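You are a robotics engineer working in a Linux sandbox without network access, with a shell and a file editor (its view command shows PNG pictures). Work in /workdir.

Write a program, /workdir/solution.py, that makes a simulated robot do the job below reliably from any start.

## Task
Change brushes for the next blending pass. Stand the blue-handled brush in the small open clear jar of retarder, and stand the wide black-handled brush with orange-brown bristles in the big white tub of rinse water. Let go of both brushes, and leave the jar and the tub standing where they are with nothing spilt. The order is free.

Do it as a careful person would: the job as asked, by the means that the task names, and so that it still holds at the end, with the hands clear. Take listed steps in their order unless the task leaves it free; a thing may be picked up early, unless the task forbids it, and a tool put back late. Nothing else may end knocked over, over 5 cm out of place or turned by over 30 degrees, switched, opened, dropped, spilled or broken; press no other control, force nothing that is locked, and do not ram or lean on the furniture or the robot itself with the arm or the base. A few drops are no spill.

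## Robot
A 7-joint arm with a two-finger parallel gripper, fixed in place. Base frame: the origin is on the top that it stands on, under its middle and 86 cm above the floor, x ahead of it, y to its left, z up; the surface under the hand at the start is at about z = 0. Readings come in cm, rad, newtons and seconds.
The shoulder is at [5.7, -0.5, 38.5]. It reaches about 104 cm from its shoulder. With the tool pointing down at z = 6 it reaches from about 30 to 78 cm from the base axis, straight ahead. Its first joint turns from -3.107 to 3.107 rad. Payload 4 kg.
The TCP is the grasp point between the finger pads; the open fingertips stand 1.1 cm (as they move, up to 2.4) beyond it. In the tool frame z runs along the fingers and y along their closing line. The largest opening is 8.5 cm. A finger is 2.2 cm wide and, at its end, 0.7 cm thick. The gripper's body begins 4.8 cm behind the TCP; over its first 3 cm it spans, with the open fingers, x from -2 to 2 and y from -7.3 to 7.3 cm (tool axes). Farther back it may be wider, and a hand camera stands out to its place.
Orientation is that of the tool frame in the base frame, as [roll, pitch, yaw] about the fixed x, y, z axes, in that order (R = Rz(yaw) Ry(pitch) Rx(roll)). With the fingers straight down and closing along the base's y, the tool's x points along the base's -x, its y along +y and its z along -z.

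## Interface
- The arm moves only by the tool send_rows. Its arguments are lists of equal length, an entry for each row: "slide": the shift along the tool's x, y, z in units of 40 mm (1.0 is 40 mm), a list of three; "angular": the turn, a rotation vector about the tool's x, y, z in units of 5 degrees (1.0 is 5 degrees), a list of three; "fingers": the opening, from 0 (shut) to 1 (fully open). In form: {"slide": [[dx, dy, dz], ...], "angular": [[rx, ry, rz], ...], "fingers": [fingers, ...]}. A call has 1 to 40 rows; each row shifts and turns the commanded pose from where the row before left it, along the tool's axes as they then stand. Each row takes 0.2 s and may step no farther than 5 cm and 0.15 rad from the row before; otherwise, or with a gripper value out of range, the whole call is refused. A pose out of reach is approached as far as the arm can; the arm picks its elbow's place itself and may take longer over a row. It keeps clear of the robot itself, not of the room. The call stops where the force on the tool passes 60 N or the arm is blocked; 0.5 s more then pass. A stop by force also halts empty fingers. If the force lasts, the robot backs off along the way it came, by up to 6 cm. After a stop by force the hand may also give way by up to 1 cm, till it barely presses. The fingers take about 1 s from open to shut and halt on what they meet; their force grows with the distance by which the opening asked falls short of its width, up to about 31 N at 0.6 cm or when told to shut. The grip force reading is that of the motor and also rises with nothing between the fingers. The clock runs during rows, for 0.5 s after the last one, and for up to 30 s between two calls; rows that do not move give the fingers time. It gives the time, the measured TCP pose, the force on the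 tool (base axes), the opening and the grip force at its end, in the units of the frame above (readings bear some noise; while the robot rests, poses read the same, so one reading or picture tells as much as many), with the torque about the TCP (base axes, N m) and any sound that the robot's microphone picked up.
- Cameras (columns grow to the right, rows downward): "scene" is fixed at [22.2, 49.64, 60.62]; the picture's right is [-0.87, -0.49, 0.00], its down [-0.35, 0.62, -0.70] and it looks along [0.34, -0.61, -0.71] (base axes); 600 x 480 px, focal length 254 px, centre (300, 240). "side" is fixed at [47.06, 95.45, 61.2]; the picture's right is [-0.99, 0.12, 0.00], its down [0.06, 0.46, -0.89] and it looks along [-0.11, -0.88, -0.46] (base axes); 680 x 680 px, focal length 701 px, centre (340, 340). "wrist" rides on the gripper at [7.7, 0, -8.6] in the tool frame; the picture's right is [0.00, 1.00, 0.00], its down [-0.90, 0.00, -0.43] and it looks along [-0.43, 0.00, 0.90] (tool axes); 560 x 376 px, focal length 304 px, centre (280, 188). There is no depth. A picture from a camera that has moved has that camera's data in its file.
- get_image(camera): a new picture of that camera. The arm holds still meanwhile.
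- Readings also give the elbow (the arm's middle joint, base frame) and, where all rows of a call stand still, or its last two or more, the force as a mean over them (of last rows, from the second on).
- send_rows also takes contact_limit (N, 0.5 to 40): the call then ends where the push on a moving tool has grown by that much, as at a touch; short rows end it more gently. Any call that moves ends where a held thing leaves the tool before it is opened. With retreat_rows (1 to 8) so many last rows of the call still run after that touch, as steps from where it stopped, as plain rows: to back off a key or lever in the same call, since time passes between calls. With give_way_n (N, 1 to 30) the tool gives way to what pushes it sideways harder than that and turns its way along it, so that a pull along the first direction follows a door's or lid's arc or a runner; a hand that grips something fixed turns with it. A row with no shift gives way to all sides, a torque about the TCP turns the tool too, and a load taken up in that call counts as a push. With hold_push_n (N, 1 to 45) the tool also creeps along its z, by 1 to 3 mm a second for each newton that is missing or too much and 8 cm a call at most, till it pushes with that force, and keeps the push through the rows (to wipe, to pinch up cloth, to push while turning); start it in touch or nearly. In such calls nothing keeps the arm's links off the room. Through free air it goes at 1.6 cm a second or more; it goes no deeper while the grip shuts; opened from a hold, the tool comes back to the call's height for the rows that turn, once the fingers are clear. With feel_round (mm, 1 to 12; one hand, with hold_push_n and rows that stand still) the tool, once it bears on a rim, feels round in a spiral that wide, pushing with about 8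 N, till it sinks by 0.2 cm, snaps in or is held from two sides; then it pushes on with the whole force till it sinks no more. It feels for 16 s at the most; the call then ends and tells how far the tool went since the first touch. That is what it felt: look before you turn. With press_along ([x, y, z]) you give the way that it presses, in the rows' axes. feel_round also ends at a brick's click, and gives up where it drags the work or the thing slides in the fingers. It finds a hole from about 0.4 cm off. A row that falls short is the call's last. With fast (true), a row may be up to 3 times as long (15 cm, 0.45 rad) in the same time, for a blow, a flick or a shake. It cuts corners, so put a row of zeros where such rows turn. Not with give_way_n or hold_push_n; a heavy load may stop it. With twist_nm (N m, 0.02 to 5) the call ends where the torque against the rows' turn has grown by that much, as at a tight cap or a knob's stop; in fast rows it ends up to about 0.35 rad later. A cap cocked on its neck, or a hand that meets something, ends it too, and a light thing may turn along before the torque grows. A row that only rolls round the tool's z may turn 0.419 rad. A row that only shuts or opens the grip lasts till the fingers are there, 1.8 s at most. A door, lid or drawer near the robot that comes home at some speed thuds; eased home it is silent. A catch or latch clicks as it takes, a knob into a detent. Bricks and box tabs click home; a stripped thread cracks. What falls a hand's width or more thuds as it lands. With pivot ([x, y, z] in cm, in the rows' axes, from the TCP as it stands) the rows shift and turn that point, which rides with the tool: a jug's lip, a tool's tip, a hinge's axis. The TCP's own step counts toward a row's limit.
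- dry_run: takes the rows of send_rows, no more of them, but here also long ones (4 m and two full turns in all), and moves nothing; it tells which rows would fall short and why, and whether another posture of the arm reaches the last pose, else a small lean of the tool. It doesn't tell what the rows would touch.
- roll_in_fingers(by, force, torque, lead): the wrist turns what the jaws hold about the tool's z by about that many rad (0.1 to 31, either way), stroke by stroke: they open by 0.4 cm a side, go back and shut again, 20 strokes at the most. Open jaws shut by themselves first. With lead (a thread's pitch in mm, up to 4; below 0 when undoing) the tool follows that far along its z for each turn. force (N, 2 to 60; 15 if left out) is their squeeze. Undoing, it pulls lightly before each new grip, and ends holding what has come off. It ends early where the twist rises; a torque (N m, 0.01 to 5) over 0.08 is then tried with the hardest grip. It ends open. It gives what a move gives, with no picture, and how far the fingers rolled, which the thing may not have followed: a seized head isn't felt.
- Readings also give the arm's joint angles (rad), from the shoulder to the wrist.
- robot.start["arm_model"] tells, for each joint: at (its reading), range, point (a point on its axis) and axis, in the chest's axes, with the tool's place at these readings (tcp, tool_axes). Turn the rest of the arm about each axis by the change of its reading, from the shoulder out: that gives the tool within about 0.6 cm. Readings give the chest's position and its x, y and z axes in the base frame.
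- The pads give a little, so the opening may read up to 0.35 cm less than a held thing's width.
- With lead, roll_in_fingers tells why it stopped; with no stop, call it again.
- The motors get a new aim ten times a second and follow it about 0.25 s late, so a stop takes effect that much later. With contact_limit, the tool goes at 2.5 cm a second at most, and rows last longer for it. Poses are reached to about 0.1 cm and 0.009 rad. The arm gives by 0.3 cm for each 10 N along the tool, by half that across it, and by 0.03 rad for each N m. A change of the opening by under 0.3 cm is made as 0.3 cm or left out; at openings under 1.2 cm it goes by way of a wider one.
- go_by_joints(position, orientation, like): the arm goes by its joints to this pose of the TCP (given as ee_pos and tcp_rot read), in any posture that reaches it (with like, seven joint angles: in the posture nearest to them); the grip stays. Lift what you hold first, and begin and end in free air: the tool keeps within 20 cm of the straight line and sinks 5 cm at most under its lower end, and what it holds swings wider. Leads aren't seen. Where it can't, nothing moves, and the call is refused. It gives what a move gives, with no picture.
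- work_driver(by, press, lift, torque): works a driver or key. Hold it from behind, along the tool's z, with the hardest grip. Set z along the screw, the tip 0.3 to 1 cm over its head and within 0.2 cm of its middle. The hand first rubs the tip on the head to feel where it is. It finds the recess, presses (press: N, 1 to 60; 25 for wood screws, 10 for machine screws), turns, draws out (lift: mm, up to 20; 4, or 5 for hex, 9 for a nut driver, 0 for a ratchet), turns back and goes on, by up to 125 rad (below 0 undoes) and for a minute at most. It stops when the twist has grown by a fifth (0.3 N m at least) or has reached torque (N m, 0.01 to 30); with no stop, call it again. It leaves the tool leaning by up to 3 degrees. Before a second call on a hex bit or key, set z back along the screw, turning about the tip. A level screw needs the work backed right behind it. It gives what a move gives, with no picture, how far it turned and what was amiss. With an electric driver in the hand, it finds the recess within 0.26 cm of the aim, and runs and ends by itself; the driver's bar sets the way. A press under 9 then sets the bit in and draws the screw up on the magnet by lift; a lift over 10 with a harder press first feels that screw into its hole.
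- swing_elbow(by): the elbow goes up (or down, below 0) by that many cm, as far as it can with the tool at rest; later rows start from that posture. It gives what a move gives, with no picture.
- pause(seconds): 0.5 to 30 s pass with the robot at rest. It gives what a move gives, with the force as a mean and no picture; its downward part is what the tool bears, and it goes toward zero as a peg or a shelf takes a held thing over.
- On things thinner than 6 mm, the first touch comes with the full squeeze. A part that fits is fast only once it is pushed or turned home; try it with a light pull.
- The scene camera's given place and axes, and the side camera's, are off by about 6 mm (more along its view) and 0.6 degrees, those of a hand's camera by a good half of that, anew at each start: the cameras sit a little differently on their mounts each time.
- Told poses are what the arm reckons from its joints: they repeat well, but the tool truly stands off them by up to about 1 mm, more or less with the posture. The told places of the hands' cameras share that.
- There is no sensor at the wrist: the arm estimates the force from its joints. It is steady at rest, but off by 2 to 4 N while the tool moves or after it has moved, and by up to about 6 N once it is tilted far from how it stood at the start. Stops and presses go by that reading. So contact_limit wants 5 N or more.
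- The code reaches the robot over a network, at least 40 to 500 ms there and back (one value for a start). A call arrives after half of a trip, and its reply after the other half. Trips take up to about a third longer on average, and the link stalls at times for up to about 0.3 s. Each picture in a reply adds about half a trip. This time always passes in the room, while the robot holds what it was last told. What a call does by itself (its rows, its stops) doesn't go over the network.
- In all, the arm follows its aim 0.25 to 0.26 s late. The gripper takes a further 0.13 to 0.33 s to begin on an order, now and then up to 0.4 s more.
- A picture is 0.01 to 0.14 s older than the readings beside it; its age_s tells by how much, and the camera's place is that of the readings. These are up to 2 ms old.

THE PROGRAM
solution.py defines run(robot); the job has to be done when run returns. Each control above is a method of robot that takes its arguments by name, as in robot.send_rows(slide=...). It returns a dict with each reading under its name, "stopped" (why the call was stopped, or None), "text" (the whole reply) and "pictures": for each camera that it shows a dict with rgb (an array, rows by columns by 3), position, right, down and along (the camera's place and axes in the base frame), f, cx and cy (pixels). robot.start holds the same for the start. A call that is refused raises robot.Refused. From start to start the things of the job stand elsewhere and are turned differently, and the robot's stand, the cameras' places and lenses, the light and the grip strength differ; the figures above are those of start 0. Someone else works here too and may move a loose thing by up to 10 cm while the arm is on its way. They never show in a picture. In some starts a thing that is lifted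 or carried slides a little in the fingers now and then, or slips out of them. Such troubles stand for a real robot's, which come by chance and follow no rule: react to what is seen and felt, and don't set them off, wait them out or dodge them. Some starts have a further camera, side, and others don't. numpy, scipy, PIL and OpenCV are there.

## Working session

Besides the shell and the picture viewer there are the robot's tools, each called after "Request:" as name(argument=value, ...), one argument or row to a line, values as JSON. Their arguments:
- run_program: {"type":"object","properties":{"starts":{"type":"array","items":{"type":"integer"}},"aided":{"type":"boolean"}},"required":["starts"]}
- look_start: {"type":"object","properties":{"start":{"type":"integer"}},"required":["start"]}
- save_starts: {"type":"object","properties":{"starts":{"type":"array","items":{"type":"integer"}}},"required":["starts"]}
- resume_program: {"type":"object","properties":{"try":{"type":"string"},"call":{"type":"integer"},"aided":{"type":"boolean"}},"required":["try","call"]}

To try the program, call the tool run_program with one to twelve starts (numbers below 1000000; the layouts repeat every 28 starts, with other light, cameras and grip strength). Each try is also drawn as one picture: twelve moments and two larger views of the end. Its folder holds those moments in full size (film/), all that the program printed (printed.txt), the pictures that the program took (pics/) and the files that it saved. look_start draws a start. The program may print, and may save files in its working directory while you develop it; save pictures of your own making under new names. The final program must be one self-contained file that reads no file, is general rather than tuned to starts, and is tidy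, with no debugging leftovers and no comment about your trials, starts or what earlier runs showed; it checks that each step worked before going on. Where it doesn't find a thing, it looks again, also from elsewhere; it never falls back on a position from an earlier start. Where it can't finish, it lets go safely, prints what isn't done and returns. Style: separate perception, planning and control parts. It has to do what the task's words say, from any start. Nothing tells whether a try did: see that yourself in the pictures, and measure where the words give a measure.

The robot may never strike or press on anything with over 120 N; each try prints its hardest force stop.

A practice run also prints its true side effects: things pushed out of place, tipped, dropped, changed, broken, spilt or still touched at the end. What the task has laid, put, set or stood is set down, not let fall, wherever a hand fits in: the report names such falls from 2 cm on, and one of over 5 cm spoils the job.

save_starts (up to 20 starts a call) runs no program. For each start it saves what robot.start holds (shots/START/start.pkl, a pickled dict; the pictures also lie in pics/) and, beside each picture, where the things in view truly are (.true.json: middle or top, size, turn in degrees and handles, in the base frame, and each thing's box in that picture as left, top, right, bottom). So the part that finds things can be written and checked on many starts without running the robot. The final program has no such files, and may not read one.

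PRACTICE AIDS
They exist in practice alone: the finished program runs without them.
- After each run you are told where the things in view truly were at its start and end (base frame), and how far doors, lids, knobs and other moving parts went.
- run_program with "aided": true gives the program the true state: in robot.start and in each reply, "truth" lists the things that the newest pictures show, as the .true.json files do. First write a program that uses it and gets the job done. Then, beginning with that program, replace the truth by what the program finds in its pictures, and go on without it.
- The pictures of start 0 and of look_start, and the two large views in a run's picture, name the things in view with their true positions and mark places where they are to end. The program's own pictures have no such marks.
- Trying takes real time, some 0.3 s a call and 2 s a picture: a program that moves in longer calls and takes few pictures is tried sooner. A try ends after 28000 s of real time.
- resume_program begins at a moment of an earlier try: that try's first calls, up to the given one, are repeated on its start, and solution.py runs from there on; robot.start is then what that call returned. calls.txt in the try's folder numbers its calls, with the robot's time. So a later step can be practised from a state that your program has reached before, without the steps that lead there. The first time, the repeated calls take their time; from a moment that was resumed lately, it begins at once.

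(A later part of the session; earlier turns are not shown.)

```bash
cd /workdir && cat src/c_plan.py
```

```text
# ======================================================================================
# Planning
# ======================================================================================

LOW_CLUTTER = 3.6           # paint tubes, rags and canvases are no higher than this
TALL_CLUTTER = 11.0         # bottles are no higher than this
TRAVEL_HEIGHT = 14.5        # of fingertips and bristles where a free move begins or ends
SWIVELS = np.radians(np.arange(-80, 81, 10))

# Balls (x, y, z, radius) that cover the hand in the tool frame.
FINGER_BALLS = np.array([(0, side * y, z, radius) for side in (-1, 1)
                         for y, z, radius in ((2.2, 1.3, 1.1), (2.5, -0.8, 1.3), (3.4, -3.2, 2.1))])
HAND_BALLS = np.array([
    (0, -4.3, -6.0, 2.2), (0, 4.3, -6.0, 2.2), (0, -4.3, -8.3, 2.2), (0, 4.3, -8.3, 2.2),
    (0, 0, -7.0, 2.6), (0, 0, -12.0, 4.2), (0, 0, -17.0, 4.2), (0, 0, -22.0, 4.2),
    (0, 0, -27.0, 5.0), (0, 0, -31.0, 5.5), (-3.8, 0, -9.4, 2.4), (8.2, 0, -9.6, 2.3),
    (5.8, -3.0, -15.0, 2.3), (5.8, 3.0, -15.0, 2.3)])

# The robot's own stand: a box (low corner, high corner) and posts (x, y, radius, top).
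PLATE = np.array([(-9.5, -14.5, 6.0), (12.5, 22.0, 10.3)])
STAND_POSTS = ((0.0, 0.0, 11.5, 7.0), (6.0, 0.0, 6.0, 44.0), (-6.0, 16.0, 4.5, 120.0))


class Arm:
    """Kinematics of the arm: a ball shoulder, an elbow and a ball wrist."""

    def __init__(self, start):
        model = start["arm_model"]
        point = np.array(model["point"]) + start["chest position"]
        tcp = np.array(model["tcp"]) + start["chest position"]
        self.shoulder = np.array([*point[0, :2], point[1, 2]])
        self.upper = np.linalg.norm(point[3] - point[1])
        self.fore = np.linalg.norm(point[5] - point[3])
        self.hand = np.linalg.norm(tcp - point[5])
        self.low, self.high = np.transpose(model["range"])

    def forward(self, q):
        """Elbow point, wrist point and tool pose for joint angles (..., 7)."""
        q = np.moveaxis(q, -1, 0)
        elbow = shift(*self.shoulder) @ turn("z", q[0]) @ turn("y", q[1]) @ shift(z=self.upper)
        wrist = elbow @ turn("z", -q[2]) @ turn("y", q[3]) @ shift(z=self.fore)
        tool = wrist @ turn("z", -q[4]) @ turn("y", q[5]) @ turn("z", np.pi - q[6])
        return elbow[..., :3, 3], wrist[..., :3, 3], tool @ shift(z=self.hand)

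    def inverse(self, tool):
        """Joint angles (..., postures, 7) for tool poses (..., 4, 4); NaN out of reach."""
        tool = tool[..., None, :, :]
        reach = tool[..., :3, 3] - self.hand * tool[..., :3, 2] - self.shoulder
        span = np.linalg.norm(reach, axis=-1, keepdims=True)
        along = reach / span
        upward = UP - along[..., 2:] * along
        upward /= np.linalg.norm(upward, axis=-1, keepdims=True) + 1e-9
        outward = (np.cos(SWIVELS)[:, None] * upward
                   + np.sin(SWIVELS)[:, None] * np.cross(along, upward))
        cosine = (self.upper ** 2 + span ** 2 - self.fore ** 2) / (2 * self.upper * span)
        cosine = np.where(cosine < 1, cosine, np.nan)
        upper = cosine * along + np.sqrt(1 - cosine ** 2) * outward
        fore = (reach - self.upper * upper) / self.fore
        postures = []
        for side in (1, -1):
            q1, q2 = heading(side * upper), side * np.arccos(np.clip(upper[..., 2], -1, 1))
            frame = turn("z", q1) @ turn("y", q2)
            local = np.einsum("...ji,...j->...i", frame[..., :3, :3], fore)
            q3, q4 = -heading(local), np.arccos(np.clip(local[..., 2], -1, 1))
            frame = frame @ turn("z", -q3) @ turn("y", q4)
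            rest = np.swapaxes(frame[..., :3, :3], -1, -2) @ tool[..., :3, :3]
            for flip in (1, -1):
                q5 = -heading(flip * rest[..., :, 2])
                q6 = flip * np.arccos(np.clip(rest[..., 2, 2], -1, 1))
                q7 = heading(flip * rest[..., 2, :])
                postures.append(np.stack([q1, q2, q3, q4, q5, q6, q7], axis=-1))
        return np.concatenate(postures, axis=-2)

    def margin(self, q):
        """How far the joints are from the nearest end of their ranges."""
        return np.minimum(q - self.low, self.high - q).min(axis=-1)

    def strain(self, q):
        """A cost that grows near the joints' ends and near a stretched wrist."""
        ends = np.exp(-np.minimum(q - self.low, self.high - q) / 0.2).sum(axis=-1)
        return 4 * ends + 3 * np.exp(-np.abs(q[..., 5]) / 0.2) + 0.3 * np.abs(q[..., 2])


def brush_balls(brush):
    """Balls that cover a brush, in its own frame."""
    x = np.linspace(brush.tail, brush.tip - HALF_THICKNESS, 12)
    y = np.maximum(brush.half_width(x) - HALF_THICKNESS, 0)
    return np.array([(a, side * b, 0, HALF_THICKNESS) for a, b in zip(x, y) for side in (-1, 1)])


def lies_flat(place):
    return place[2, 3] < HALF_THICKNESS + 0.3


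@dataclass
class Load:
    """A brush in the fingers, with its pose in the tool frame."""
    brush: Brush
    pose: np.ndarray

    def balls(self):
        balls = brush_balls(self.brush)
        return np.column_stack([apply(self.pose, balls[:, :3]), balls[:, 3]])

    def head_in_view(self):
        """Whether the wrist camera sees the root of the bristles above the fingers."""
        _, down, ahead, _ = invert(CAMERA) @ self.pose @ (self.brush.bristles, 0, 0, 1)
        return -0.6 < down / ahead < 0


class Planner:
    """Chooses grasps, ways to stand a brush, viewpoints and routes among known obstacles."""

    def __init__(self, arm, table, places, filled):
        self.arm = arm
        self.table = table
        self.places = places        # thing -> pose where it was last seen
        self.filled = filled        # vessels that may have a brush standing in them
        self.variety = 0.0          # chance added to the costs, so that a failed way isn't repeated
        self.random = np.random.default_rng(0)

    # ---- clearances ----

    def clearance(self, centres, radii, skip=None):
        """Least distance of balls (..., n) from the stand and from the vessels but `skip`."""
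        posts = list(STAND_POSTS)
        for brush, vessel in STEPS:
            if vessel in self.places and vessel is not skip:
                x, y = self.places[vessel][:2, 3]
                posts.append((x, y, vessel.radius, vessel.height))
                if vessel in self.filled:
                    posts.append((x, y, vessel.radius + 7, brush.tip - brush.tail + 1))
        outside = np.maximum(PLATE[0] - centres, centres - PLATE[1])
        distance = np.linalg.norm(np.maximum(outside, 0), axis=-1)
        for x, y, radius, top in posts:
            aside = np.hypot(centres[..., 0] - x, centres[..., 1] - y) - radius
            above = centres[..., 2] - top
            distance = np.minimum(distance, np.hypot(np.maximum(aside, 0), np.maximum(above, 0)))
        return (distance - radii).min(axis=-1)

    def room(self, tool, balls, floor, skip=None):
        """Clearance of balls that ride on tool poses, with clutter up to the height `floor`."""
        centres = apply(tool, balls[:, :3])
        return np.minimum(self.clearance(centres, balls[:, 3], skip),
                          (centres[..., 2] - balls[:, 3]).min(axis=-1) - floor)

    def arm_room(self, q):
        """Clearance of the upper arm and the forearm."""
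        elbow, wrist, _ = self.arm.forward(q)
        links = [self.arm.shoulder + share * (elbow - self.arm.shoulder) for share in (0.5, 0.75)]
        links += [elbow + share * (wrist - elbow) for share in (0.0, 0.25, 0.5, 0.75)]
        centres = np.stack(links, axis=-2)
        return np.minimum(self.clearance(centres, 6.0), centres[..., 2].min(axis=-1) - 18)

    def travel_room(self, tool, load):
        balls = [FINGER_BALLS, HAND_BALLS] + ([load.balls()] if load else [])
        return self.room(tool, np.vstack(balls), TALL_CLUTTER)

    # ---- postures ----

    def postures(self, strokes, costs):
        """The ways to run through strokes (n, poses, 4, 4) without a change of posture.

        Gives each way's stroke number, its cost, and its joint angles (ways, poses, 7).
        """
        usable = np.flatnonzero(np.isfinite(costs))
        q = np.swapaxes(self.arm.inverse(strokes[usable]), 1, 2)
        jump = np.abs(np.diff(q, axis=2)).max(axis=(2, 3), initial=0)
        stroke, posture = np.nonzero((self.arm.margin(q).min(axis=2) > 0.08) & (jump < 1.2))
        q, jump, stroke = q[stroke, posture], jump[stroke, posture], usable[stroke]
        cost = costs[stroke] + self.arm.strain(q).max(axis=1) + 2 * jump ** 2
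        cost += self.variety * self.random.random(len(costs))[stroke]
        clear = self.arm_room(q[:, [0, -1]]).min(axis=1) > 1.5
        return stroke[clear], cost[clear], q[clear]

    def best_way(self, strokes, costs, joints):
        """The cheapest stroke and the posture to begin it in, counting the way from `joints`."""
        stroke, cost, q = self.postures(strokes, costs)
        if not len(stroke):
            return None
        best = np.argmin(cost + 0.6 * np.linalg.norm(q[:, 0] - joints, axis=-1))
        return strokes[stroke[best]], q[best, 0]

    # ---- grasps ----

    @staticmethod
    def grasp_in_brush(station, tilt, side):
        """Tool poses in a lying brush's frame, the fingers' lowest corner just over the table.

        A positive `tilt` leans the hand over the tail; `side` 1 has the camera toward the
        bristles and -1 toward the tail.
        """
        corner = -np.sign(tilt) * side * FINGER_HALF_WIDTH
        return (shift(station, 0, 0.2 - HALF_THICKNESS) @ turn("y", -tilt) @ turn("x", np.pi)
                @ turn("z", np.where(side > 0, 0, np.pi)) @ shift(-corner, 0, -FINGER_REACH))

    @staticmethod
    def pick_strokes(grasps):
        """For each grasp: the poses to look from, to check from, to grasp and to lift to."""
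        near = shift(z=1.5) @ grasps @ shift(z=-3)
        back = np.where(grasps[..., 2, 0] > 0.4, 9.0, 17.0)
        rise = np.maximum(TRAVEL_HEIGHT + back * grasps[..., 2, 2], 0)
        look = shift(z=rise) @ grasps @ shift(z=-back)
        return np.stack([look, near, grasps, shift(z=TRAVEL_HEIGHT) @ grasps], axis=-3)

    def pick_costs(self, strokes):
        """A cost for the closeness of obstacles on pick strokes; infinite where they hit."""
        poses = np.concatenate([strokes, (strokes[:, :-1] + strokes[:, 1:]) / 2], axis=1)
        room = self.room(poses, np.vstack([FINGER_BALLS, HAND_BALLS]), -np.inf).min(axis=1)
        return np.where(room > 0.8, 6 * np.exp(-room / 1.5), np.inf)

    def lift_offset(self, brush):
        """A sideways shift for lifting a brush clear of the stand and away from the table's edge."""
        size, way = combinations([0, 5, 10, 14], np.radians(np.arange(0, 360, 30)))
        x, y = size * np.cos(way), size * np.sin(way)
        share = np.linspace(0.3, 1, 5)[:, None]
        path = shift(share * x, share * y, share * TRAVEL_HEIGHT) @ self.places[brush]
        room = self.room(path, brush_balls(brush), -np.inf).min(axis=0)
        best = np.argmin(0.15 * size + 10 * ramp(room, 1.5, -0.6)
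                         + 3 * ramp(self.table.inland(brush, path[-1]), 7, 0))
        return x[best], y[best]

    def plan_pick(self, brush, vessel, joints):
        """A pick stroke and its posture: for standing the brush, else for laying it anew."""
        tilt, slide = combinations(np.radians([45, 40, 35]), [0.0, -1.0, 1.0])
        grasps = self.grasp_in_brush(brush.grip + slide, tilt, np.ones_like(tilt))
        liking = 10 * (tilt[0] - tilt) + 1.2 * np.abs(slide)
        if lies_flat(self.places[brush]):
            way = self.best_pick(brush, grasps, liking, joints,
                                 lambda load: self.stand_strokes(load, vessel))
            if way:
                return way
        tilt, side, station = combinations(np.radians(np.arange(-45, 46, 7.5)), [1, -1],
                                           [2.0, -0.5, -3.0])
        grasps = self.grasp_in_brush(station, tilt, side)
        liking = 1.5 * np.abs(tilt) + 0.6 * np.abs(station - 2.0) + 0.5 * (side < 0)
        liking[self.room(self.places[brush] @ grasps, HAND_BALLS, LOW_CLUTTER) < 0] = np.inf
        spots = self.free_spots(brush)
        return self.best_pick(brush, grasps, liking, joints,
                              lambda load: self.lay_strokes(load, *spots))

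    def best_pick(self, brush, grasps, liking, joints, onward_strokes):
        """The best of some grasps, counting the strokes that are to follow with the brush."""
        strokes = self.pick_strokes(self.places[brush] @ grasps)
        strokes[:, 3, :2, 3] += self.lift_offset(brush)
        stroke, cost, q = self.postures(strokes, liking + self.pick_costs(strokes))
        cost += 0.2 * np.linalg.norm(q[:, 0] - joints, axis=-1)
        total = np.full(len(cost), np.inf)
        for number in dict.fromkeys(stroke[np.argsort(cost)]):
            mine = stroke == number
            if cost[mine].min() > (total - 4).min():
                break
            _, onward, goals = self.postures(*onward_strokes(Load(brush, invert(grasps[number]))))
            way = np.linalg.norm(q[mine, None, -1] - goals[:, 0], axis=-1)
            total[mine] = cost[mine] + (onward + way).min(axis=1, initial=np.inf)
        if not np.isfinite(total).any():
            return None
        return strokes[stroke[total.argmin()]], q[total.argmin(), 0]

    # ---- laying a brush down ----

    def wrist_span(self, tools):
        wrists = tools[..., :3, 3] - self.arm.hand * tools[..., :3, 2]
        return np.linalg.norm(wrists - self.arm.shoulder, axis=-1)

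    def free_spots(self, brush):
        """Free places on the table where the brush would lie well for standing it, and costs."""
        old = self.places[brush][:2, 3]
        steps = np.arange(-45, 46, 2.5)
        x, y, yaw = combinations(old[0] + steps, old[1] + steps, np.radians(np.arange(0, 360, 15)))
        spots = shift(x, y, HALF_THICKNESS) @ turn("z", yaw)
        span = self.wrist_span(spots @ self.grasp_in_brush(brush.grip, np.radians(45), 1))
        spots = spots[(span > 32) & (span < 66)]
        costs = (0.06 * np.linalg.norm(spots[:, :2, 3] - old, axis=-1)
                 + self.table.crowding(brush, spots))
        order = np.argsort(costs)[:min(6000, np.isfinite(costs).sum())]
        spots, costs = spots[order], costs[order]
        clear = self.room(spots, brush_balls(brush), -np.inf) > 5
        for other, vessel in STEPS:
            if other is not brush and other in self.places and vessel not in self.filled:
                ours = apply(spots, brush_balls(brush)[::3, :3])
                theirs = apply(self.places[other], brush_balls(other)[::3, :3])
                clear &= np.linalg.norm(ours[:, :, None] - theirs, axis=-1).min(axis=(1, 2)) > 6
        return spots[clear], costs[clear]

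    def lay_strokes(self, load, spots, costs):
        """Strokes (over a spot, on it, and away in two steps) and costs for a held brush."""
        span = self.wrist_span(spots @ invert(load.pose))
        chosen = np.flatnonzero((span > 29) & (span < 69))[:120]
        spots, costs = spots[chosen], costs[chosen]
        again = self.pick_strokes(spots @ self.grasp_in_brush(load.brush.grip, np.radians(45), 1))
        spot, cost, _ = self.postures(again, costs + 2 * self.pick_costs(again))
        costs = np.full(len(spots), np.inf)
        np.minimum.at(costs, spot, cost)
        strokes = self.pick_strokes(spots @ invert(load.pose))[:, ::-1]
        return strokes, costs + self.pick_costs(strokes)

    def plan_lay(self, load, joints):
        return self.best_way(*self.lay_strokes(load, *self.free_spots(load.brush)), joints)

    # ---- standing a brush ----

    def stand_strokes(self, load, vessel):
        """Strokes and costs for standing a held brush in a vessel.

        A stroke's poses: to look from, high over the mouth, just over it, with the head
        through it, with the bristles on the bottom, and away.  A positive lean takes the
        handle toward the rim on the far side from the hand.
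        """
        brush, centre = load.brush, self.places[vessel]
        outward = heading(centre[:3, 3] - self.arm.shoulder)
        swing, lean, side = combinations(np.radians(np.arange(-100, 101, 10)),
                                         np.radians([18, 12, 6, 0, -6, -12, -18]), [-1, 1])
        frame = centre @ turn("z", outward + swing)
        depth = vessel.height - vessel.floor
        play = np.sqrt((vessel.floor_radius - 0.9) ** 2 - brush.half_width(brush.tip) ** 2)
        foot = np.clip(-0.5 * depth * np.tan(lean), -play, play)

        def holding(ahead, aside, height, slant):
            return (frame @ shift(ahead, aside, height) @ turn("z", np.pi)
                    @ turn("y", np.pi / 2 - slant) @ shift(-brush.tip) @ invert(load.pose))

        entry = np.minimum(lean, 0.4 * lean)
        down = holding(foot, 0, vessel.floor, lean)
        away = shift(z=3) @ down @ shift(z=-9)
        strokes = np.stack([
            holding(-11 - vessel.radius / 2, side * (vessel.radius + 5), TRAVEL_HEIGHT + 1, entry),
            holding(-vessel.radius - 1, 0, max(TALL_CLUTTER + 0.5, vessel.height + 1.5), entry),
            holding(0, 0, vessel.height + 1.5, entry),
            holding(foot / 2, 0, vessel.floor + depth / 2, (entry + lean) / 2), down, away], axis=1)
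        room = np.minimum(self.room(strokes, HAND_BALLS, LOW_CLUTTER + 2).min(axis=1),
                          self.travel_room(strokes[:, 0], load))
        rim_gap = vessel.mouth - HALF_THICKNESS - np.abs(foot + depth * np.tan(lean))
        low = np.maximum(-self.room(down, HAND_BALLS, TALL_CLUTTER + 0.5, vessel), 0)
        overhang = ramp(self.table.inland(brush, strokes[:, 0] @ load.pose), 7, 0)
        costs = 0.5 * rim_gap + 1.5 * (lean <= 0) + low + 2 * overhang + 6 * np.exp(-room / 1.5)
        fingers_out = self.room(down, FINGER_BALLS, vessel.height, vessel) > 0
        sound = (room > 0.8) & (rim_gap > 0.7) & fingers_out & load.head_in_view()
        return strokes, np.where(sound, costs, np.inf)

    def plan_stand(self, load, vessel, joints):
        return self.best_way(*self.stand_strokes(load, vessel), joints)

    # ---- viewpoints ----

    def sweeps(self):
        """Sets of tool poses that look down on rings round the robot, the likeliest parts first."""
        for radius, height, bearings in (
                (52, 56, (46, 23, 0, -23, -46)), (52, 56, (-69, -92)), (52, 56, (-115, -138)),
                (52, 56, (69, 92)), (40, 42, range(80, -141, -22)), (68, 44, range(-120, 81, 16))):
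            ring = shift(*self.arm.shoulder[:2]) @ turn("z", np.radians(bearings))
            yield ring @ shift(radius, 0, height) @ turn("x", np.pi) @ invert(CAMERA)

    def plan_pose(self, tool, load, joints):
        """A posture for a tool pose in free air, or None."""
        costs = np.where(self.travel_room(tool[None], load) < 2, np.inf, 0)
        way = self.best_way(tool[None, None], costs, joints)
        return way and way[1]

    def plan_view(self, point, distance, load, joints, bearing=None):
        """A posture that shows `point` above the fingers, from `bearing` if that is given."""
        around, slant, roll = combinations(np.radians(np.arange(0, 360, 30)),
                                           np.radians([10, 25, 40, 52]),
                                           np.radians(np.arange(0, 360, 45)))
        aside = 0.4 if load else 0.0
        tools = (shift(*point) @ turn("z", around) @ turn("y", slant) @ shift(z=distance)
                 @ turn("x", np.pi) @ turn("z", roll) @ turn("y", aside) @ turn("x", -0.2)
                 @ invert(CAMERA))
        costs = 3 * slant
        if bearing is not None:
            costs = 4 * np.abs(slant - 0.5) - 4 * np.cos(around - bearing)
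        costs[self.travel_room(tools, load) < 2] = np.inf
        way = self.best_way(tools[:, None], costs, joints)
        return way and way[1]

    # ---- routes ----

    def route(self, start, goal, load):
        """Postures that lead from `start` to `goal` by straight moves of the joints.

        A held brush stays low, over the table and near the straight line if that can be done.
        """
        limits = ((6, 6), (10, 6), (18, 4), (18, 0), (45, 0)) if load else ((25, 0), (60, 0))
        for slack, inland in limits:
            nodes = np.vstack([start, goal])
            fits = self.route_test(nodes, load, slack, inland)
            if self.link_is_free(start, goal, fits):
                return [goal]
            vias = self.via_postures(nodes, slack)
            nodes = np.vstack([nodes, vias[fits(vias)][:250]])
            lengths = np.linalg.norm(nodes[:, None] - nodes, axis=-1)
            lengths = lengths + 0.1 * lengths ** 2 + 0.6
            free = set()
            for _ in range(300):
                _, before = dijkstra(lengths, indices=1, return_predecessors=True)
                if before[0] < 0:
                    break
                path = [0]
                while path[-1] != 1:
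                    path.append(before[path[-1]])
                for a, b in zip(path, path[1:]):
                    if (a, b) not in free and not self.link_is_free(nodes[a], nodes[b], fits):
                        lengths[a, b] = lengths[b, a] = 0
                        break
                    free.add((a, b))
                else:
                    return list(nodes[path[1:]])
        raise Setback("no free route was found")

    def route_test(self, ends, load, slack, inland):
        """A test for postures: clear of everything and within `slack` of the straight line."""
        tools = self.arm.forward(ends)[2]
        first, last = tools[:, :3, 3]
        need = min(2.0, self.travel_room(tools, load).min() - 0.3, self.arm_room(ends).min() - 0.3)
        if inland:
            inland = min(inland, self.table.inland(load.brush, tools @ load.pose).min() - 0.5)

        def fits(q):
            tool = self.arm.forward(q)[2]
            way, offset = last - first, tool[:, :3, 3] - first
            share = np.clip(offset @ way / (way @ way + 1e-9), 0, 1)
            stray = np.linalg.norm((offset - share[:, None] * way) * (1, 1, 0.6), axis=-1)
            room = np.minimum(self.travel_room(tool, load), self.arm_room(q))
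            over_table = inland <= 0 or self.table.inland(load.brush, tool @ load.pose) > inland
            return (stray < slack) & (room > need) & (tool[:, 2, 2] < 0.1) & over_table
        return fits

    def link_is_free(self, first, last, fits):
        q = np.linspace(first, last, 3 + int(np.abs(last - first).max() / 0.04))
        points = self.arm.forward(q)[2][:, :3, 3]
        sag = points[[0, -1], 2].min() - points[:, 2].min()
        bow = np.linalg.norm(points - np.linspace(points[0], points[-1], len(q)), axis=-1).max()
        return sag < 3.5 and bow < 16 and fits(q).all()

    def via_postures(self, ends, slack, count=700):
        """Random postures between two others, with the tool near the straight line."""
        share = self.random.uniform(-0.1, 1.1, (count, 1)).clip(0, 1)
        spread = self.random.uniform(0, 1, (count, 1))
        q = ends[0] + share * (ends[1] - ends[0]) + self.random.normal(0, 0.5, (count, 7)) * spread
        first, last = self.arm.forward(ends)[2][:, :3, 3]
        offset = self.random.normal(0, min(slack, 25) / 2, (count, 3))
        offset[:, 2] = np.abs(offset[:, 2]) + 3
        tools = self.arm.forward(q)[2]
        tools[:, :3, 3] = first + share * (last - first) + offset
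        options = self.arm.inverse(tools)
        distance = np.linalg.norm(options - q[:, None], axis=-1)
        distance[~(self.arm.margin(options) > 0.1)] = np.inf
        return options[np.arange(count), distance.argmin(axis=1)][np.isfinite(distance.min(axis=1))]
```

```bash
cd /workdir && cat src/d_control.py src/z_log.py
```

```text
# ======================================================================================
# Control
# ======================================================================================

TOUCH_FORCE = 7.0           # N
GUARD_FORCE = 12.0          # N
SURE = 0.76                 # a score that leaves no doubt about a thing
LIKELY = 0.5                # a score that is worth a closer look, or confirms an expected thing
ROUNDS = 45                 # steps that one brush may take
PATIENCE = 14               # setbacks, other than slips, that one brush may take


class Hand:
    """Moves the robot and keeps its latest readings."""

    def __init__(self, robot):
        self.robot = robot
        self.state = robot.start
        self.asked = self.opening

    @property
    def pose(self):
        pose = shift(*self.state["ee_pos"])
        pose[:3, :3] = Rotation.from_euler("xyz", self.state["tcp_rot"]).as_matrix()
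        return pose

    @property
    def joints(self):
        return np.array(self.state["joint angles"])

    @property
    def opening(self):
        return self.state["opening"]

    @property
    def holds(self):
        return self.asked == 0 and 0.3 < self.opening < 2.8

    def rows(self, poses, **options):
        """Runs rows through the poses; gives why they were stopped, or None."""
        steps = invert(np.concatenate([self.pose[None], poses[:-1]])) @ poses
        rotvecs = Rotation.from_matrix(steps[:, :3, :3]).as_rotvec()
        try:
            self.state = self.robot.send_rows(
                slide=(steps[:, :3, 3] / 4).tolist(), angular=(np.degrees(rotvecs) / 5).tolist(),
                fingers=[min(self.asked / FULL_OPENING, 1.0)] * len(poses), **options)
        except self.robot.Refused as refusal:
            raise Setback(f"a straight move was refused ({refusal})") from refusal
        return self.state["stopped"]

    def straight(self, target, step):
        distance, angle = gap(self.pose, target)
        count = np.clip(np.ceil(max(distance / step, angle / min(0.05 * step, 0.12))), 1, 40)
        return between(self.pose, target, int(count))

    def move(self, target, step=2.0, guarded=False):
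        """Goes straight to a pose and checks that it got there."""
        options = {"contact_limit": GUARD_FORCE} if guarded else {}
        stopped = self.rows(self.straight(target, step), **options)
        distance, angle = gap(self.pose, target)
        if distance > 0.6 or angle > 0.05:
            raise Setback(f"a straight move ended {distance:.1f} cm short ({stopped})")

    def feel(self, target):
        """Creeps toward a pose until the tool touches something; tells whether it did."""
        return self.rows(self.straight(target, 0.25), contact_limit=TOUCH_FORCE) is not None

    def swing(self, target, joints):
        """Goes by the joints to a pose in the given posture; False if the robot refuses."""
        angles = Rotation.from_matrix(target[:3, :3]).as_euler("xyz")
        try:
            self.state = self.robot.go_by_joints(position=target[:3, 3].tolist(),
                                                 orientation=angles.tolist(), like=joints.tolist())
        except self.robot.Refused:
            return False
        if self.state["stopped"] or gap(self.pose, target)[0] > 1.5:
            raise Setback(f"a free move did not get through ({self.state['stopped']})")
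        return True

    def grip(self, opening):
        self.asked = opening
        self.rows(np.stack([self.pose] * 3))

    def rest(self):
        self.state = self.robot.pause(seconds=0.5)

    def view(self):
        picture = self.robot.get_image(camera="wrist")["pictures"]["wrist"]
        return View(picture, self.pose, self.opening)


class Job:
    """Takes the steps, checks each one, and goes on from what it sees after a setback."""

    def __init__(self, robot):
        self.hand = Hand(robot)
        self.arm = Arm(robot.start)
        self.table = TableMap()
        self.places = {}
        self.doubted = {thing for step in STEPS for thing in step}
        self.filled = set()
        self.planner = Planner(self.arm, self.table, self.places, self.filled)
        self.watch = None           # follows the brush in the fingers, if there is one
        self.trust_grip = False     # whether its pose is known well enough to aim it

    @property
    def load(self):
        return self.watch and Load(self.watch.brush, self.watch.pose)

    # ---- the course of the job ----

    def run(self):
        for brush, vessel in STEPS:
            if self.work(brush, vessel):
                print(f"The {brush.name} stands in the {vessel.name}.")
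            else:
                self.give_up()
                print(f"NOT DONE: the {brush.name} was not stood in the {vessel.name}.")

    def work(self, brush, vessel):
        setbacks = 0
        for _ in range(ROUNDS):
            self.planner.variety = min(0.7 * setbacks, 5.0)
            try:
                if self.advance(brush, vessel):
                    return True
            except Missing as missing:
                print(missing)
                break
            except Setback as setback:
                slipped = self.recover(vessel)
                print(f"The {brush.name} slipped out." if slipped else f"Setback: {setback}.")
                setbacks += not slipped
                if setbacks >= PATIENCE:
                    break
        return False

    def advance(self, brush, vessel):
        """Takes the next step with a brush; tells whether it is seen standing in its vessel."""
        if vessel in self.filled:
            if self.seen_standing(brush, vessel):
                return True
            self.filled.discard(vessel)
            self.doubted |= {brush, vessel}
        if not self.watch and abs(self.hand.opening - WORK_OPENING) > 0.5:
            self.hand.grip(WORK_OPENING)
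        self.locate(vessel)
        if not self.watch:
            self.locate(brush)
            self.pick(brush, vessel)
        way = self.trust_grip and self.planner.plan_stand(self.load, vessel, self.hand.joints)
        if way:
            self.stand(vessel, *way)
        else:
            self.lay_down()
        return False

    def recover(self, vessel):
        """Brings the hand into free air after a setback; tells whether the brush slipped out."""
        self.hand.rest()
        slipped = bool(self.watch) and not self.hand.holds
        with suppress(Setback):
            if slipped:
                brush, pose = self.watch.brush, self.hand.pose @ self.watch.pose
                self.watch = None
                self.places[brush] = shift(*pose[:2, 3], HALF_THICKNESS)
                self.doubted.add(brush)
                self.hand.grip(WORK_OPENING)
                tip = (pose @ shift(brush.tip))[:2, 3]
                if np.linalg.norm(tip - self.places[vessel][:2, 3]) < vessel.radius + 2:
                    self.filled.add(vessel)
                    self.hand.move(shift(z=3) @ self.hand.pose @ shift(z=-9), 1.0)
            elif not self.watch:
                self.hand.grip(WORK_OPENING)
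            self.rise()
        return slipped

    def give_up(self):
        """Sets down a brush that is still held."""
        for _ in range(3):
            try:
                if self.watch:
                    self.lay_down()
            except Setback:
                with suppress(Setback):
                    self.rise()
                if not self.hand.holds:
                    self.watch = None
        if self.watch:
            with suppress(Setback):
                self.set_down(shift(z=-self.hand.pose[2, 3]) @ self.hand.pose)
                self.rise()

    # ---- moving about ----

    def rise(self):
        lack = 3.0 - self.planner.travel_room(self.hand.pose, self.load)
        if lack > 1:
            self.hand.move(shift(z=lack) @ self.hand.pose)

    def travel(self, goal):
        for q in self.planner.route(self.hand.joints, goal, self.load):
            self.swing(q)

    def swing(self, goal, splits=3):
        """One straight move of the joints, taken in halves where the robot refuses it whole."""
        if not self.hand.swing(self.arm.forward(goal)[2], goal):
            if not splits:
                raise Setback("a free move was refused")
            self.swing((self.hand.joints + goal) / 2, splits - 1)
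            self.swing(goal, splits - 1)
        self.check_hold()

    def check_hold(self):
        if self.watch and not self.hand.holds:
            raise Setback("the brush has left the fingers")

    # ---- finding things ----

    def view(self):
        """A picture; a held brush is measured in it and then left out of it."""
        view = self.hand.view()
        if self.watch:
            self.watch.update(view)
            self.watch.cover(view)
        return view

    def look_at(self, point, distance, bearing=None):
        joints = self.planner.plan_view(point, distance, self.load, self.hand.joints, bearing)
        if joints is None:
            return None
        self.travel(joints)
        return self.view()

    def locate(self, thing):
        if thing in self.doubted and thing in self.places:
            self.inspect(thing, self.places[thing])
        if thing in self.doubted:
            self.search(thing)
        if thing in self.doubted:
            raise Missing(f"The {thing.name} was not found.")

    def accept(self, thing, place):
        self.places[thing] = place
        self.doubted.discard(thing)

    def inspect(self, thing, place):
        """Looks for a thing from close above a place, and again where it seems to be."""
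        is_brush = isinstance(thing, Brush)
        for distance in (42, 38, 34) if is_brush else (31, 31, 28):
            view = self.look_at(place[:3, 3] + (0 if is_brush else 7) * UP, distance)
            found, score = find(view, thing) if view else (None, 0)
            if score < LIKELY - 0.1:
                return
            if score > SURE and (is_brush or gap(found, place)[0] < 4):
                self.accept(thing, found)
                return
            place = found

    def search(self, needed):
        """Sweeps the table until a thing is found, noting the other missing things on the way."""
        for sweep in self.planner.sweeps():
            sightings = {thing: [] for step in STEPS for thing in step if thing in self.doubted}
            for tool in sweep:
                joints = self.planner.plan_pose(tool, self.load, self.hand.joints)
                if joints is not None:
                    self.travel(joints)
                    view = self.view()
                    self.table.add(view)
                    for thing, found in sightings.items():
                        found.append(find(view, thing))
            for thing, found in sightings.items():
                for place, score in sorted(found, key=lambda fit: -fit[1])[:2]:
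                    if score > SURE and isinstance(thing, Brush):
                        self.accept(thing, place)
                    elif score > LIKELY:
                        self.inspect(thing, place)
                    if thing not in self.doubted:
                        break
            for brush, vessel in STEPS:
                if brush not in self.doubted and vessel not in self.filled:
                    self.table.erase(brush, self.places[brush])
            if needed not in self.doubted:
                return

    def seen_standing(self, brush, vessel):
        """Looks from above, and if need be from two sides, for the brush in the vessel."""
        outward = heading(self.places[vessel][:3, 3] - self.arm.shoulder)
        for bearing in (None, outward + 2.2, outward - 2.2):
            view = self.look_at(self.places[vessel][:3, 3] + 10 * UP, 38, bearing)
            place, score = find_vessel(view, vessel, self.places[vessel], 14) if view else (None, 0)
            if score > LIKELY:
                self.places[vessel] = place
                if standing_score(view, brush, vessel, place) > 0.35:
                    return True
        return False

    # ---- picking a brush up ----

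    def pick(self, brush, vessel):
        way = self.planner.plan_pick(brush, vessel, self.hand.joints)
        if not way:
            self.doubted.add(brush)
            raise Setback(f"no grasp of the {brush.name} is in reach")
        stroke, joints = way
        self.travel(joints)
        stroke, _ = self.aim_at_brush(brush, stroke)
        for _ in range(3):
            self.hand.move(stroke[1])
            stroke, correction = self.aim_at_brush(brush, stroke)
            if correction < 0.7:
                break
        place = self.places[brush]
        self.doubted.add(brush)
        self.hand.move(shift(z=0.6) @ stroke[2], 1.0, guarded=True)
        self.hand.feel(shift(z=-0.7 if lies_flat(place) else -1.7) @ stroke[2])
        self.hand.move(shift(z=0.3) @ self.hand.pose)
        self.hand.grip(0)
        if not self.hand.holds:
            raise Setback("the fingers did not shut on the handle")
        watch = GripWatch(self.hand.view(), brush, place)
        self.watch, self.trust_grip = watch, lies_flat(place) and watch.score > 0.3
        self.doubted.discard(brush)
        self.hand.move(shift(z=3) @ self.hand.pose, 1.0)
        self.check_hold()
        self.hand.move(stroke[3])
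        self.check_hold()

    def aim_at_brush(self, brush, stroke):
        """A pick stroke corrected by a new picture, and the size of the correction."""
        place, score = find_brush(self.view(), brush)
        distance, angle = gap(place, self.places[brush]) if score > LIKELY else (np.inf, 0)
        if distance > 2.5 or angle > 0.2:
            self.doubted.add(brush)
            raise Setback(f"the {brush.name} is not where it was seen")
        stroke = place @ invert(self.places[brush]) @ stroke
        self.places[brush] = place
        return stroke, distance + 10 * angle

    # ---- setting a brush down ----

    def aim_load(self, stroke):
        """A picture, and a stroke corrected for what the brush has slipped since it was planned."""
        before = self.watch.pose
        view = self.view()
        if self.watch.score < LIKELY:
            self.hand.rest()
            self.check_hold()
        return view, stroke @ before @ invert(self.watch.pose)

    def lay_down(self):
        way = self.planner.plan_lay(self.load, self.hand.joints)
        if not way:
            raise Setback("no free spot is in reach")
        stroke, joints = way
        self.travel(joints)
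        _, stroke = self.aim_load(stroke)
        self.hand.move(shift(z=3.5) @ stroke[1])
        self.check_hold()
        self.set_down(shift(z=-0.4 if self.trust_grip else -2.0) @ stroke[1])
        self.hand.move(stroke[2])
        self.hand.move(stroke[3])

    def set_down(self, lowest):
        """Lowers the held brush until it touches, and lets go."""
        self.hand.feel(lowest)
        self.check_hold()
        self.hand.move(shift(z=0.15) @ self.hand.pose)
        pose = self.hand.pose @ self.watch.pose
        self.places[self.watch.brush] = lying(np.array([*pose[:2, 3], heading(pose[:3, 0]), 0, 0]))
        self.watch = None
        self.hand.grip(WORK_OPENING)

    def check_vessel(self, view, vessel, least):
        """Makes sure that a picture from the side shows the vessel where it is held to be."""
        place, score = find_vessel(view, vessel, self.places[vessel], 14)
        if score > least:
            offset = place[:3, 3] - self.places[vessel][:3, 3]
            ahead, aside, _ = turn("z", -heading(place[:3, 3] - view.position))[:3, :3] @ offset
            if abs(ahead) < 2.4 and abs(aside) < 1.3:
                return
        self.doubted.add(vessel)
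        raise Setback(f"the {vessel.name} is not where it was seen")

    def aim_bristles(self, stroke):
        """As aim_load, for a brush that has to be seen well and may not have slipped far."""
        view, aimed = self.aim_load(stroke)
        distance, angle = gap(aimed[2], stroke[2])
        if self.watch.score < LIKELY - 0.1:
            self.trust_grip = False
            raise Setback("the brush in the fingers is not seen well")
        if distance > 3 or angle > 0.15:
            raise Setback("the brush has shifted in the fingers")
        return view, aimed

    def stand(self, vessel, stroke, joints):
        self.travel(joints)
        view, stroke = self.aim_bristles(stroke)
        self.check_vessel(view, vessel, 0.35)
        for pose in stroke[1:3]:
            self.hand.move(pose)
            self.check_hold()
        _, stroke = self.aim_bristles(stroke)
        if gap(self.hand.pose, stroke[2])[0] > 0.4:
            self.hand.move(stroke[2], 1.0)
        self.doubted.add(vessel)
        self.hand.move(stroke[3], 1.0, guarded=True)
        self.hand.move(shift(z=2.5) @ stroke[4], 1.0, guarded=True)
        self.hand.feel(shift(z=-0.3) @ stroke[4])
        self.check_hold()
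        self.check_vessel(self.hand.view(), vessel, 0.2)
        self.doubted.discard(vessel)
        self.watch = None
        self.filled.add(vessel)
        self.hand.grip(WORK_OPENING)
        self.hand.move(stroke[5], 1.0)
        self.hand.move(shift(z=8) @ stroke[5])


def run(robot):
    Job(robot).run()

import pickle as _pk, sys as _sys, traceback as _tb
LOG=[];CALLS=[];_LINES=[];TRUTH={};_T=[0]
NAMES={WIDE_BRUSH:'wide flat brush',BLUE_BRUSH:'blue flat brush',TUB:'rinse water tub',JAR:'drying retarder jar'}
def print(*a): _LINES.append('%5.1f '%_T[0]+' '.join(map(str,a)))
def _tp(T,name):
    t=T.get(name);b=T.get(name+' bristles')
    if t is None: return None
    c=np.array(t['centre'])
    if 'brush' not in name: return shift(*c[:2])
    if c[2]<0.8 or b is None: return shift(*c)@turn('z',np.radians(t['yaw']))
    x=np.array(b['pivot'])-c;x/=np.linalg.norm(x);y=np.array(b['axis']);y=y-x*(x@y);y/=np.linalg.norm(y)
    P=shift(*c);P[:3,:3]=np.stack([x,y,np.cross(x,y)],1);return P
def _fresh(): return {t['name']:t for t in LOG[-1]['truth'] or []}
def _r(x): return np.round(x,2).tolist()
_view=Hand.view
def _v(s):
    v=_view(s);f=_sys._getframe(1);names=[]
    while f and len(names)<4: names.append(f.f_code.co_name);f=f.f_back
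    tag=[n for n in names if n not in('view','look_at','aim_load')][0];j=_JOB[0]
    LOG[-1].update(tag=tag,tool=s.pose,opening=s.opening,load=j.load and (j.load.brush.name,j.load.pose));return v
Hand.view=_v
def _wrap(fn):
    def g(view,thing,*a):
        P,s=fn(view,thing,*a);Q=_tp(_fresh(),NAMES[thing]);e=''
        if P is not None and Q is not None: D=invert(Q)@P;e='err %s %.1f'%(_r(D[:3,3]),np.degrees(heading(D[:3,0])))
        if LOG[-1]['tag']!='search' or s>.5: print('  #%d'%(len(LOG)-1),LOG[-1]['tag'],thing.name,'%.2f'%s,P is not None and _r(P[:3,3]),e)
        return P,s
    return g
find_brush=_wrap(find_brush);find_vessel=_wrap(find_vessel)
def _werr(w,view):
    T=_fresh();n=NAMES[w.brush];e=''
    if n in T and n+' bristles' in T:
        Q=_tp(T,n);P=view.tool@w.pose
        e='tip err %s'%_r((invert(P@shift(w.brush.tip))@Q@shift(w.brush.tip))[:3,3])
    print('  #%d'%(len(LOG)-1),LOG[-1]['tag'],'held %.2f'%w.score,'slip',_r(w.slip),e)
_gi,_gu,_ss=GripWatch.__init__,GripWatch.update,standing_score
def _i(s,v,*a): _gi(s,v,*a);_werr(s,v)
def _u(s,v): _gu(s,v);_werr(s,v)
GripWatch.__init__,GripWatch.update=_i,_u
def standing_score(*a): s=_ss(*a);print('  standing %.2f'%s);return s
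_feel=Hand.feel
def _f(s,t): r=_feel(s,t);print('  feel',_sys._getframe(1).f_code.co_name,r,'%.2f'%(s.pose[2,3]-t[2,3]),s.state['contact_force']);return r
Hand.feel=_f
class _Spy:
    def __init__(s,r): s._r=r;s.start=r.start;s.Refused=r.Refused;s._up(r.start)
    def _up(s,r):
        for t in r.get('truth') or []:
            o=TRUTH.get(t['name'])
            if o and 'size' in t and 'bristles' not in t['name'] and np.linalg.norm(np.array(o['centre'])-t['centre'])>0.5 and ('brush' not in t['name'] or (t['centre'][2]<1.5 and o['centre'][2]<1.5)): print('   TRUTH moved',t['name'],o['centre'],t['centre'],o.get('yaw'),t.get('yaw'))
            TRUTH[t['name']]=t
    def __getattr__(s,n):
        f=getattr(s._r,n)
        def g(**k):
            try: r=f(**k)
            except s.Refused as e: print('   REFUSED',n,e);raise
            _T[0]=r.get('time_s',_T[0]);s._up(r)
            if n=='get_image':
                p=r['pictures'][k['camera']];LOG.append(dict(camera=k['camera'],t=_T[0],pic={a:b for a,b in p.items() if a!='rgb'},truth=r.get('truth'),all=dict(TRUTH)))
            else:
                extra=[l for l in r['text'].split('\n') if 'sound' in l or 'heard' in l]
                CALLS.append((_T[0],n,r['ee_pos'],r['joint angles'],np.round(k.get('like',[]),2).tolist(),r['opening'],r['contact_force'],r['stopped'],extra))
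                if r['stopped'] and 'changed by as much' not in r['stopped'] or extra: print('   STOP',n,str(r['stopped'])[:70],extra,r['ee_pos'])
            return r
        return g
_JOB=[]
def run(robot):
    import builtins
    try: _JOB.append(Job(_Spy(robot)));_JOB[0].run()
    except Exception: print('CRASH',_tb.format_exc())
    finally:
        open('notes.txt','w').write('\n'.join(_LINES))
        _pk.dump(LOG,open('log.pkl','wb'));open('moves.txt','w').write('\n'.join(map(str,CALLS)))
        builtins.print('\n'.join(l for l in _LINES if l[6]!=' '))
```

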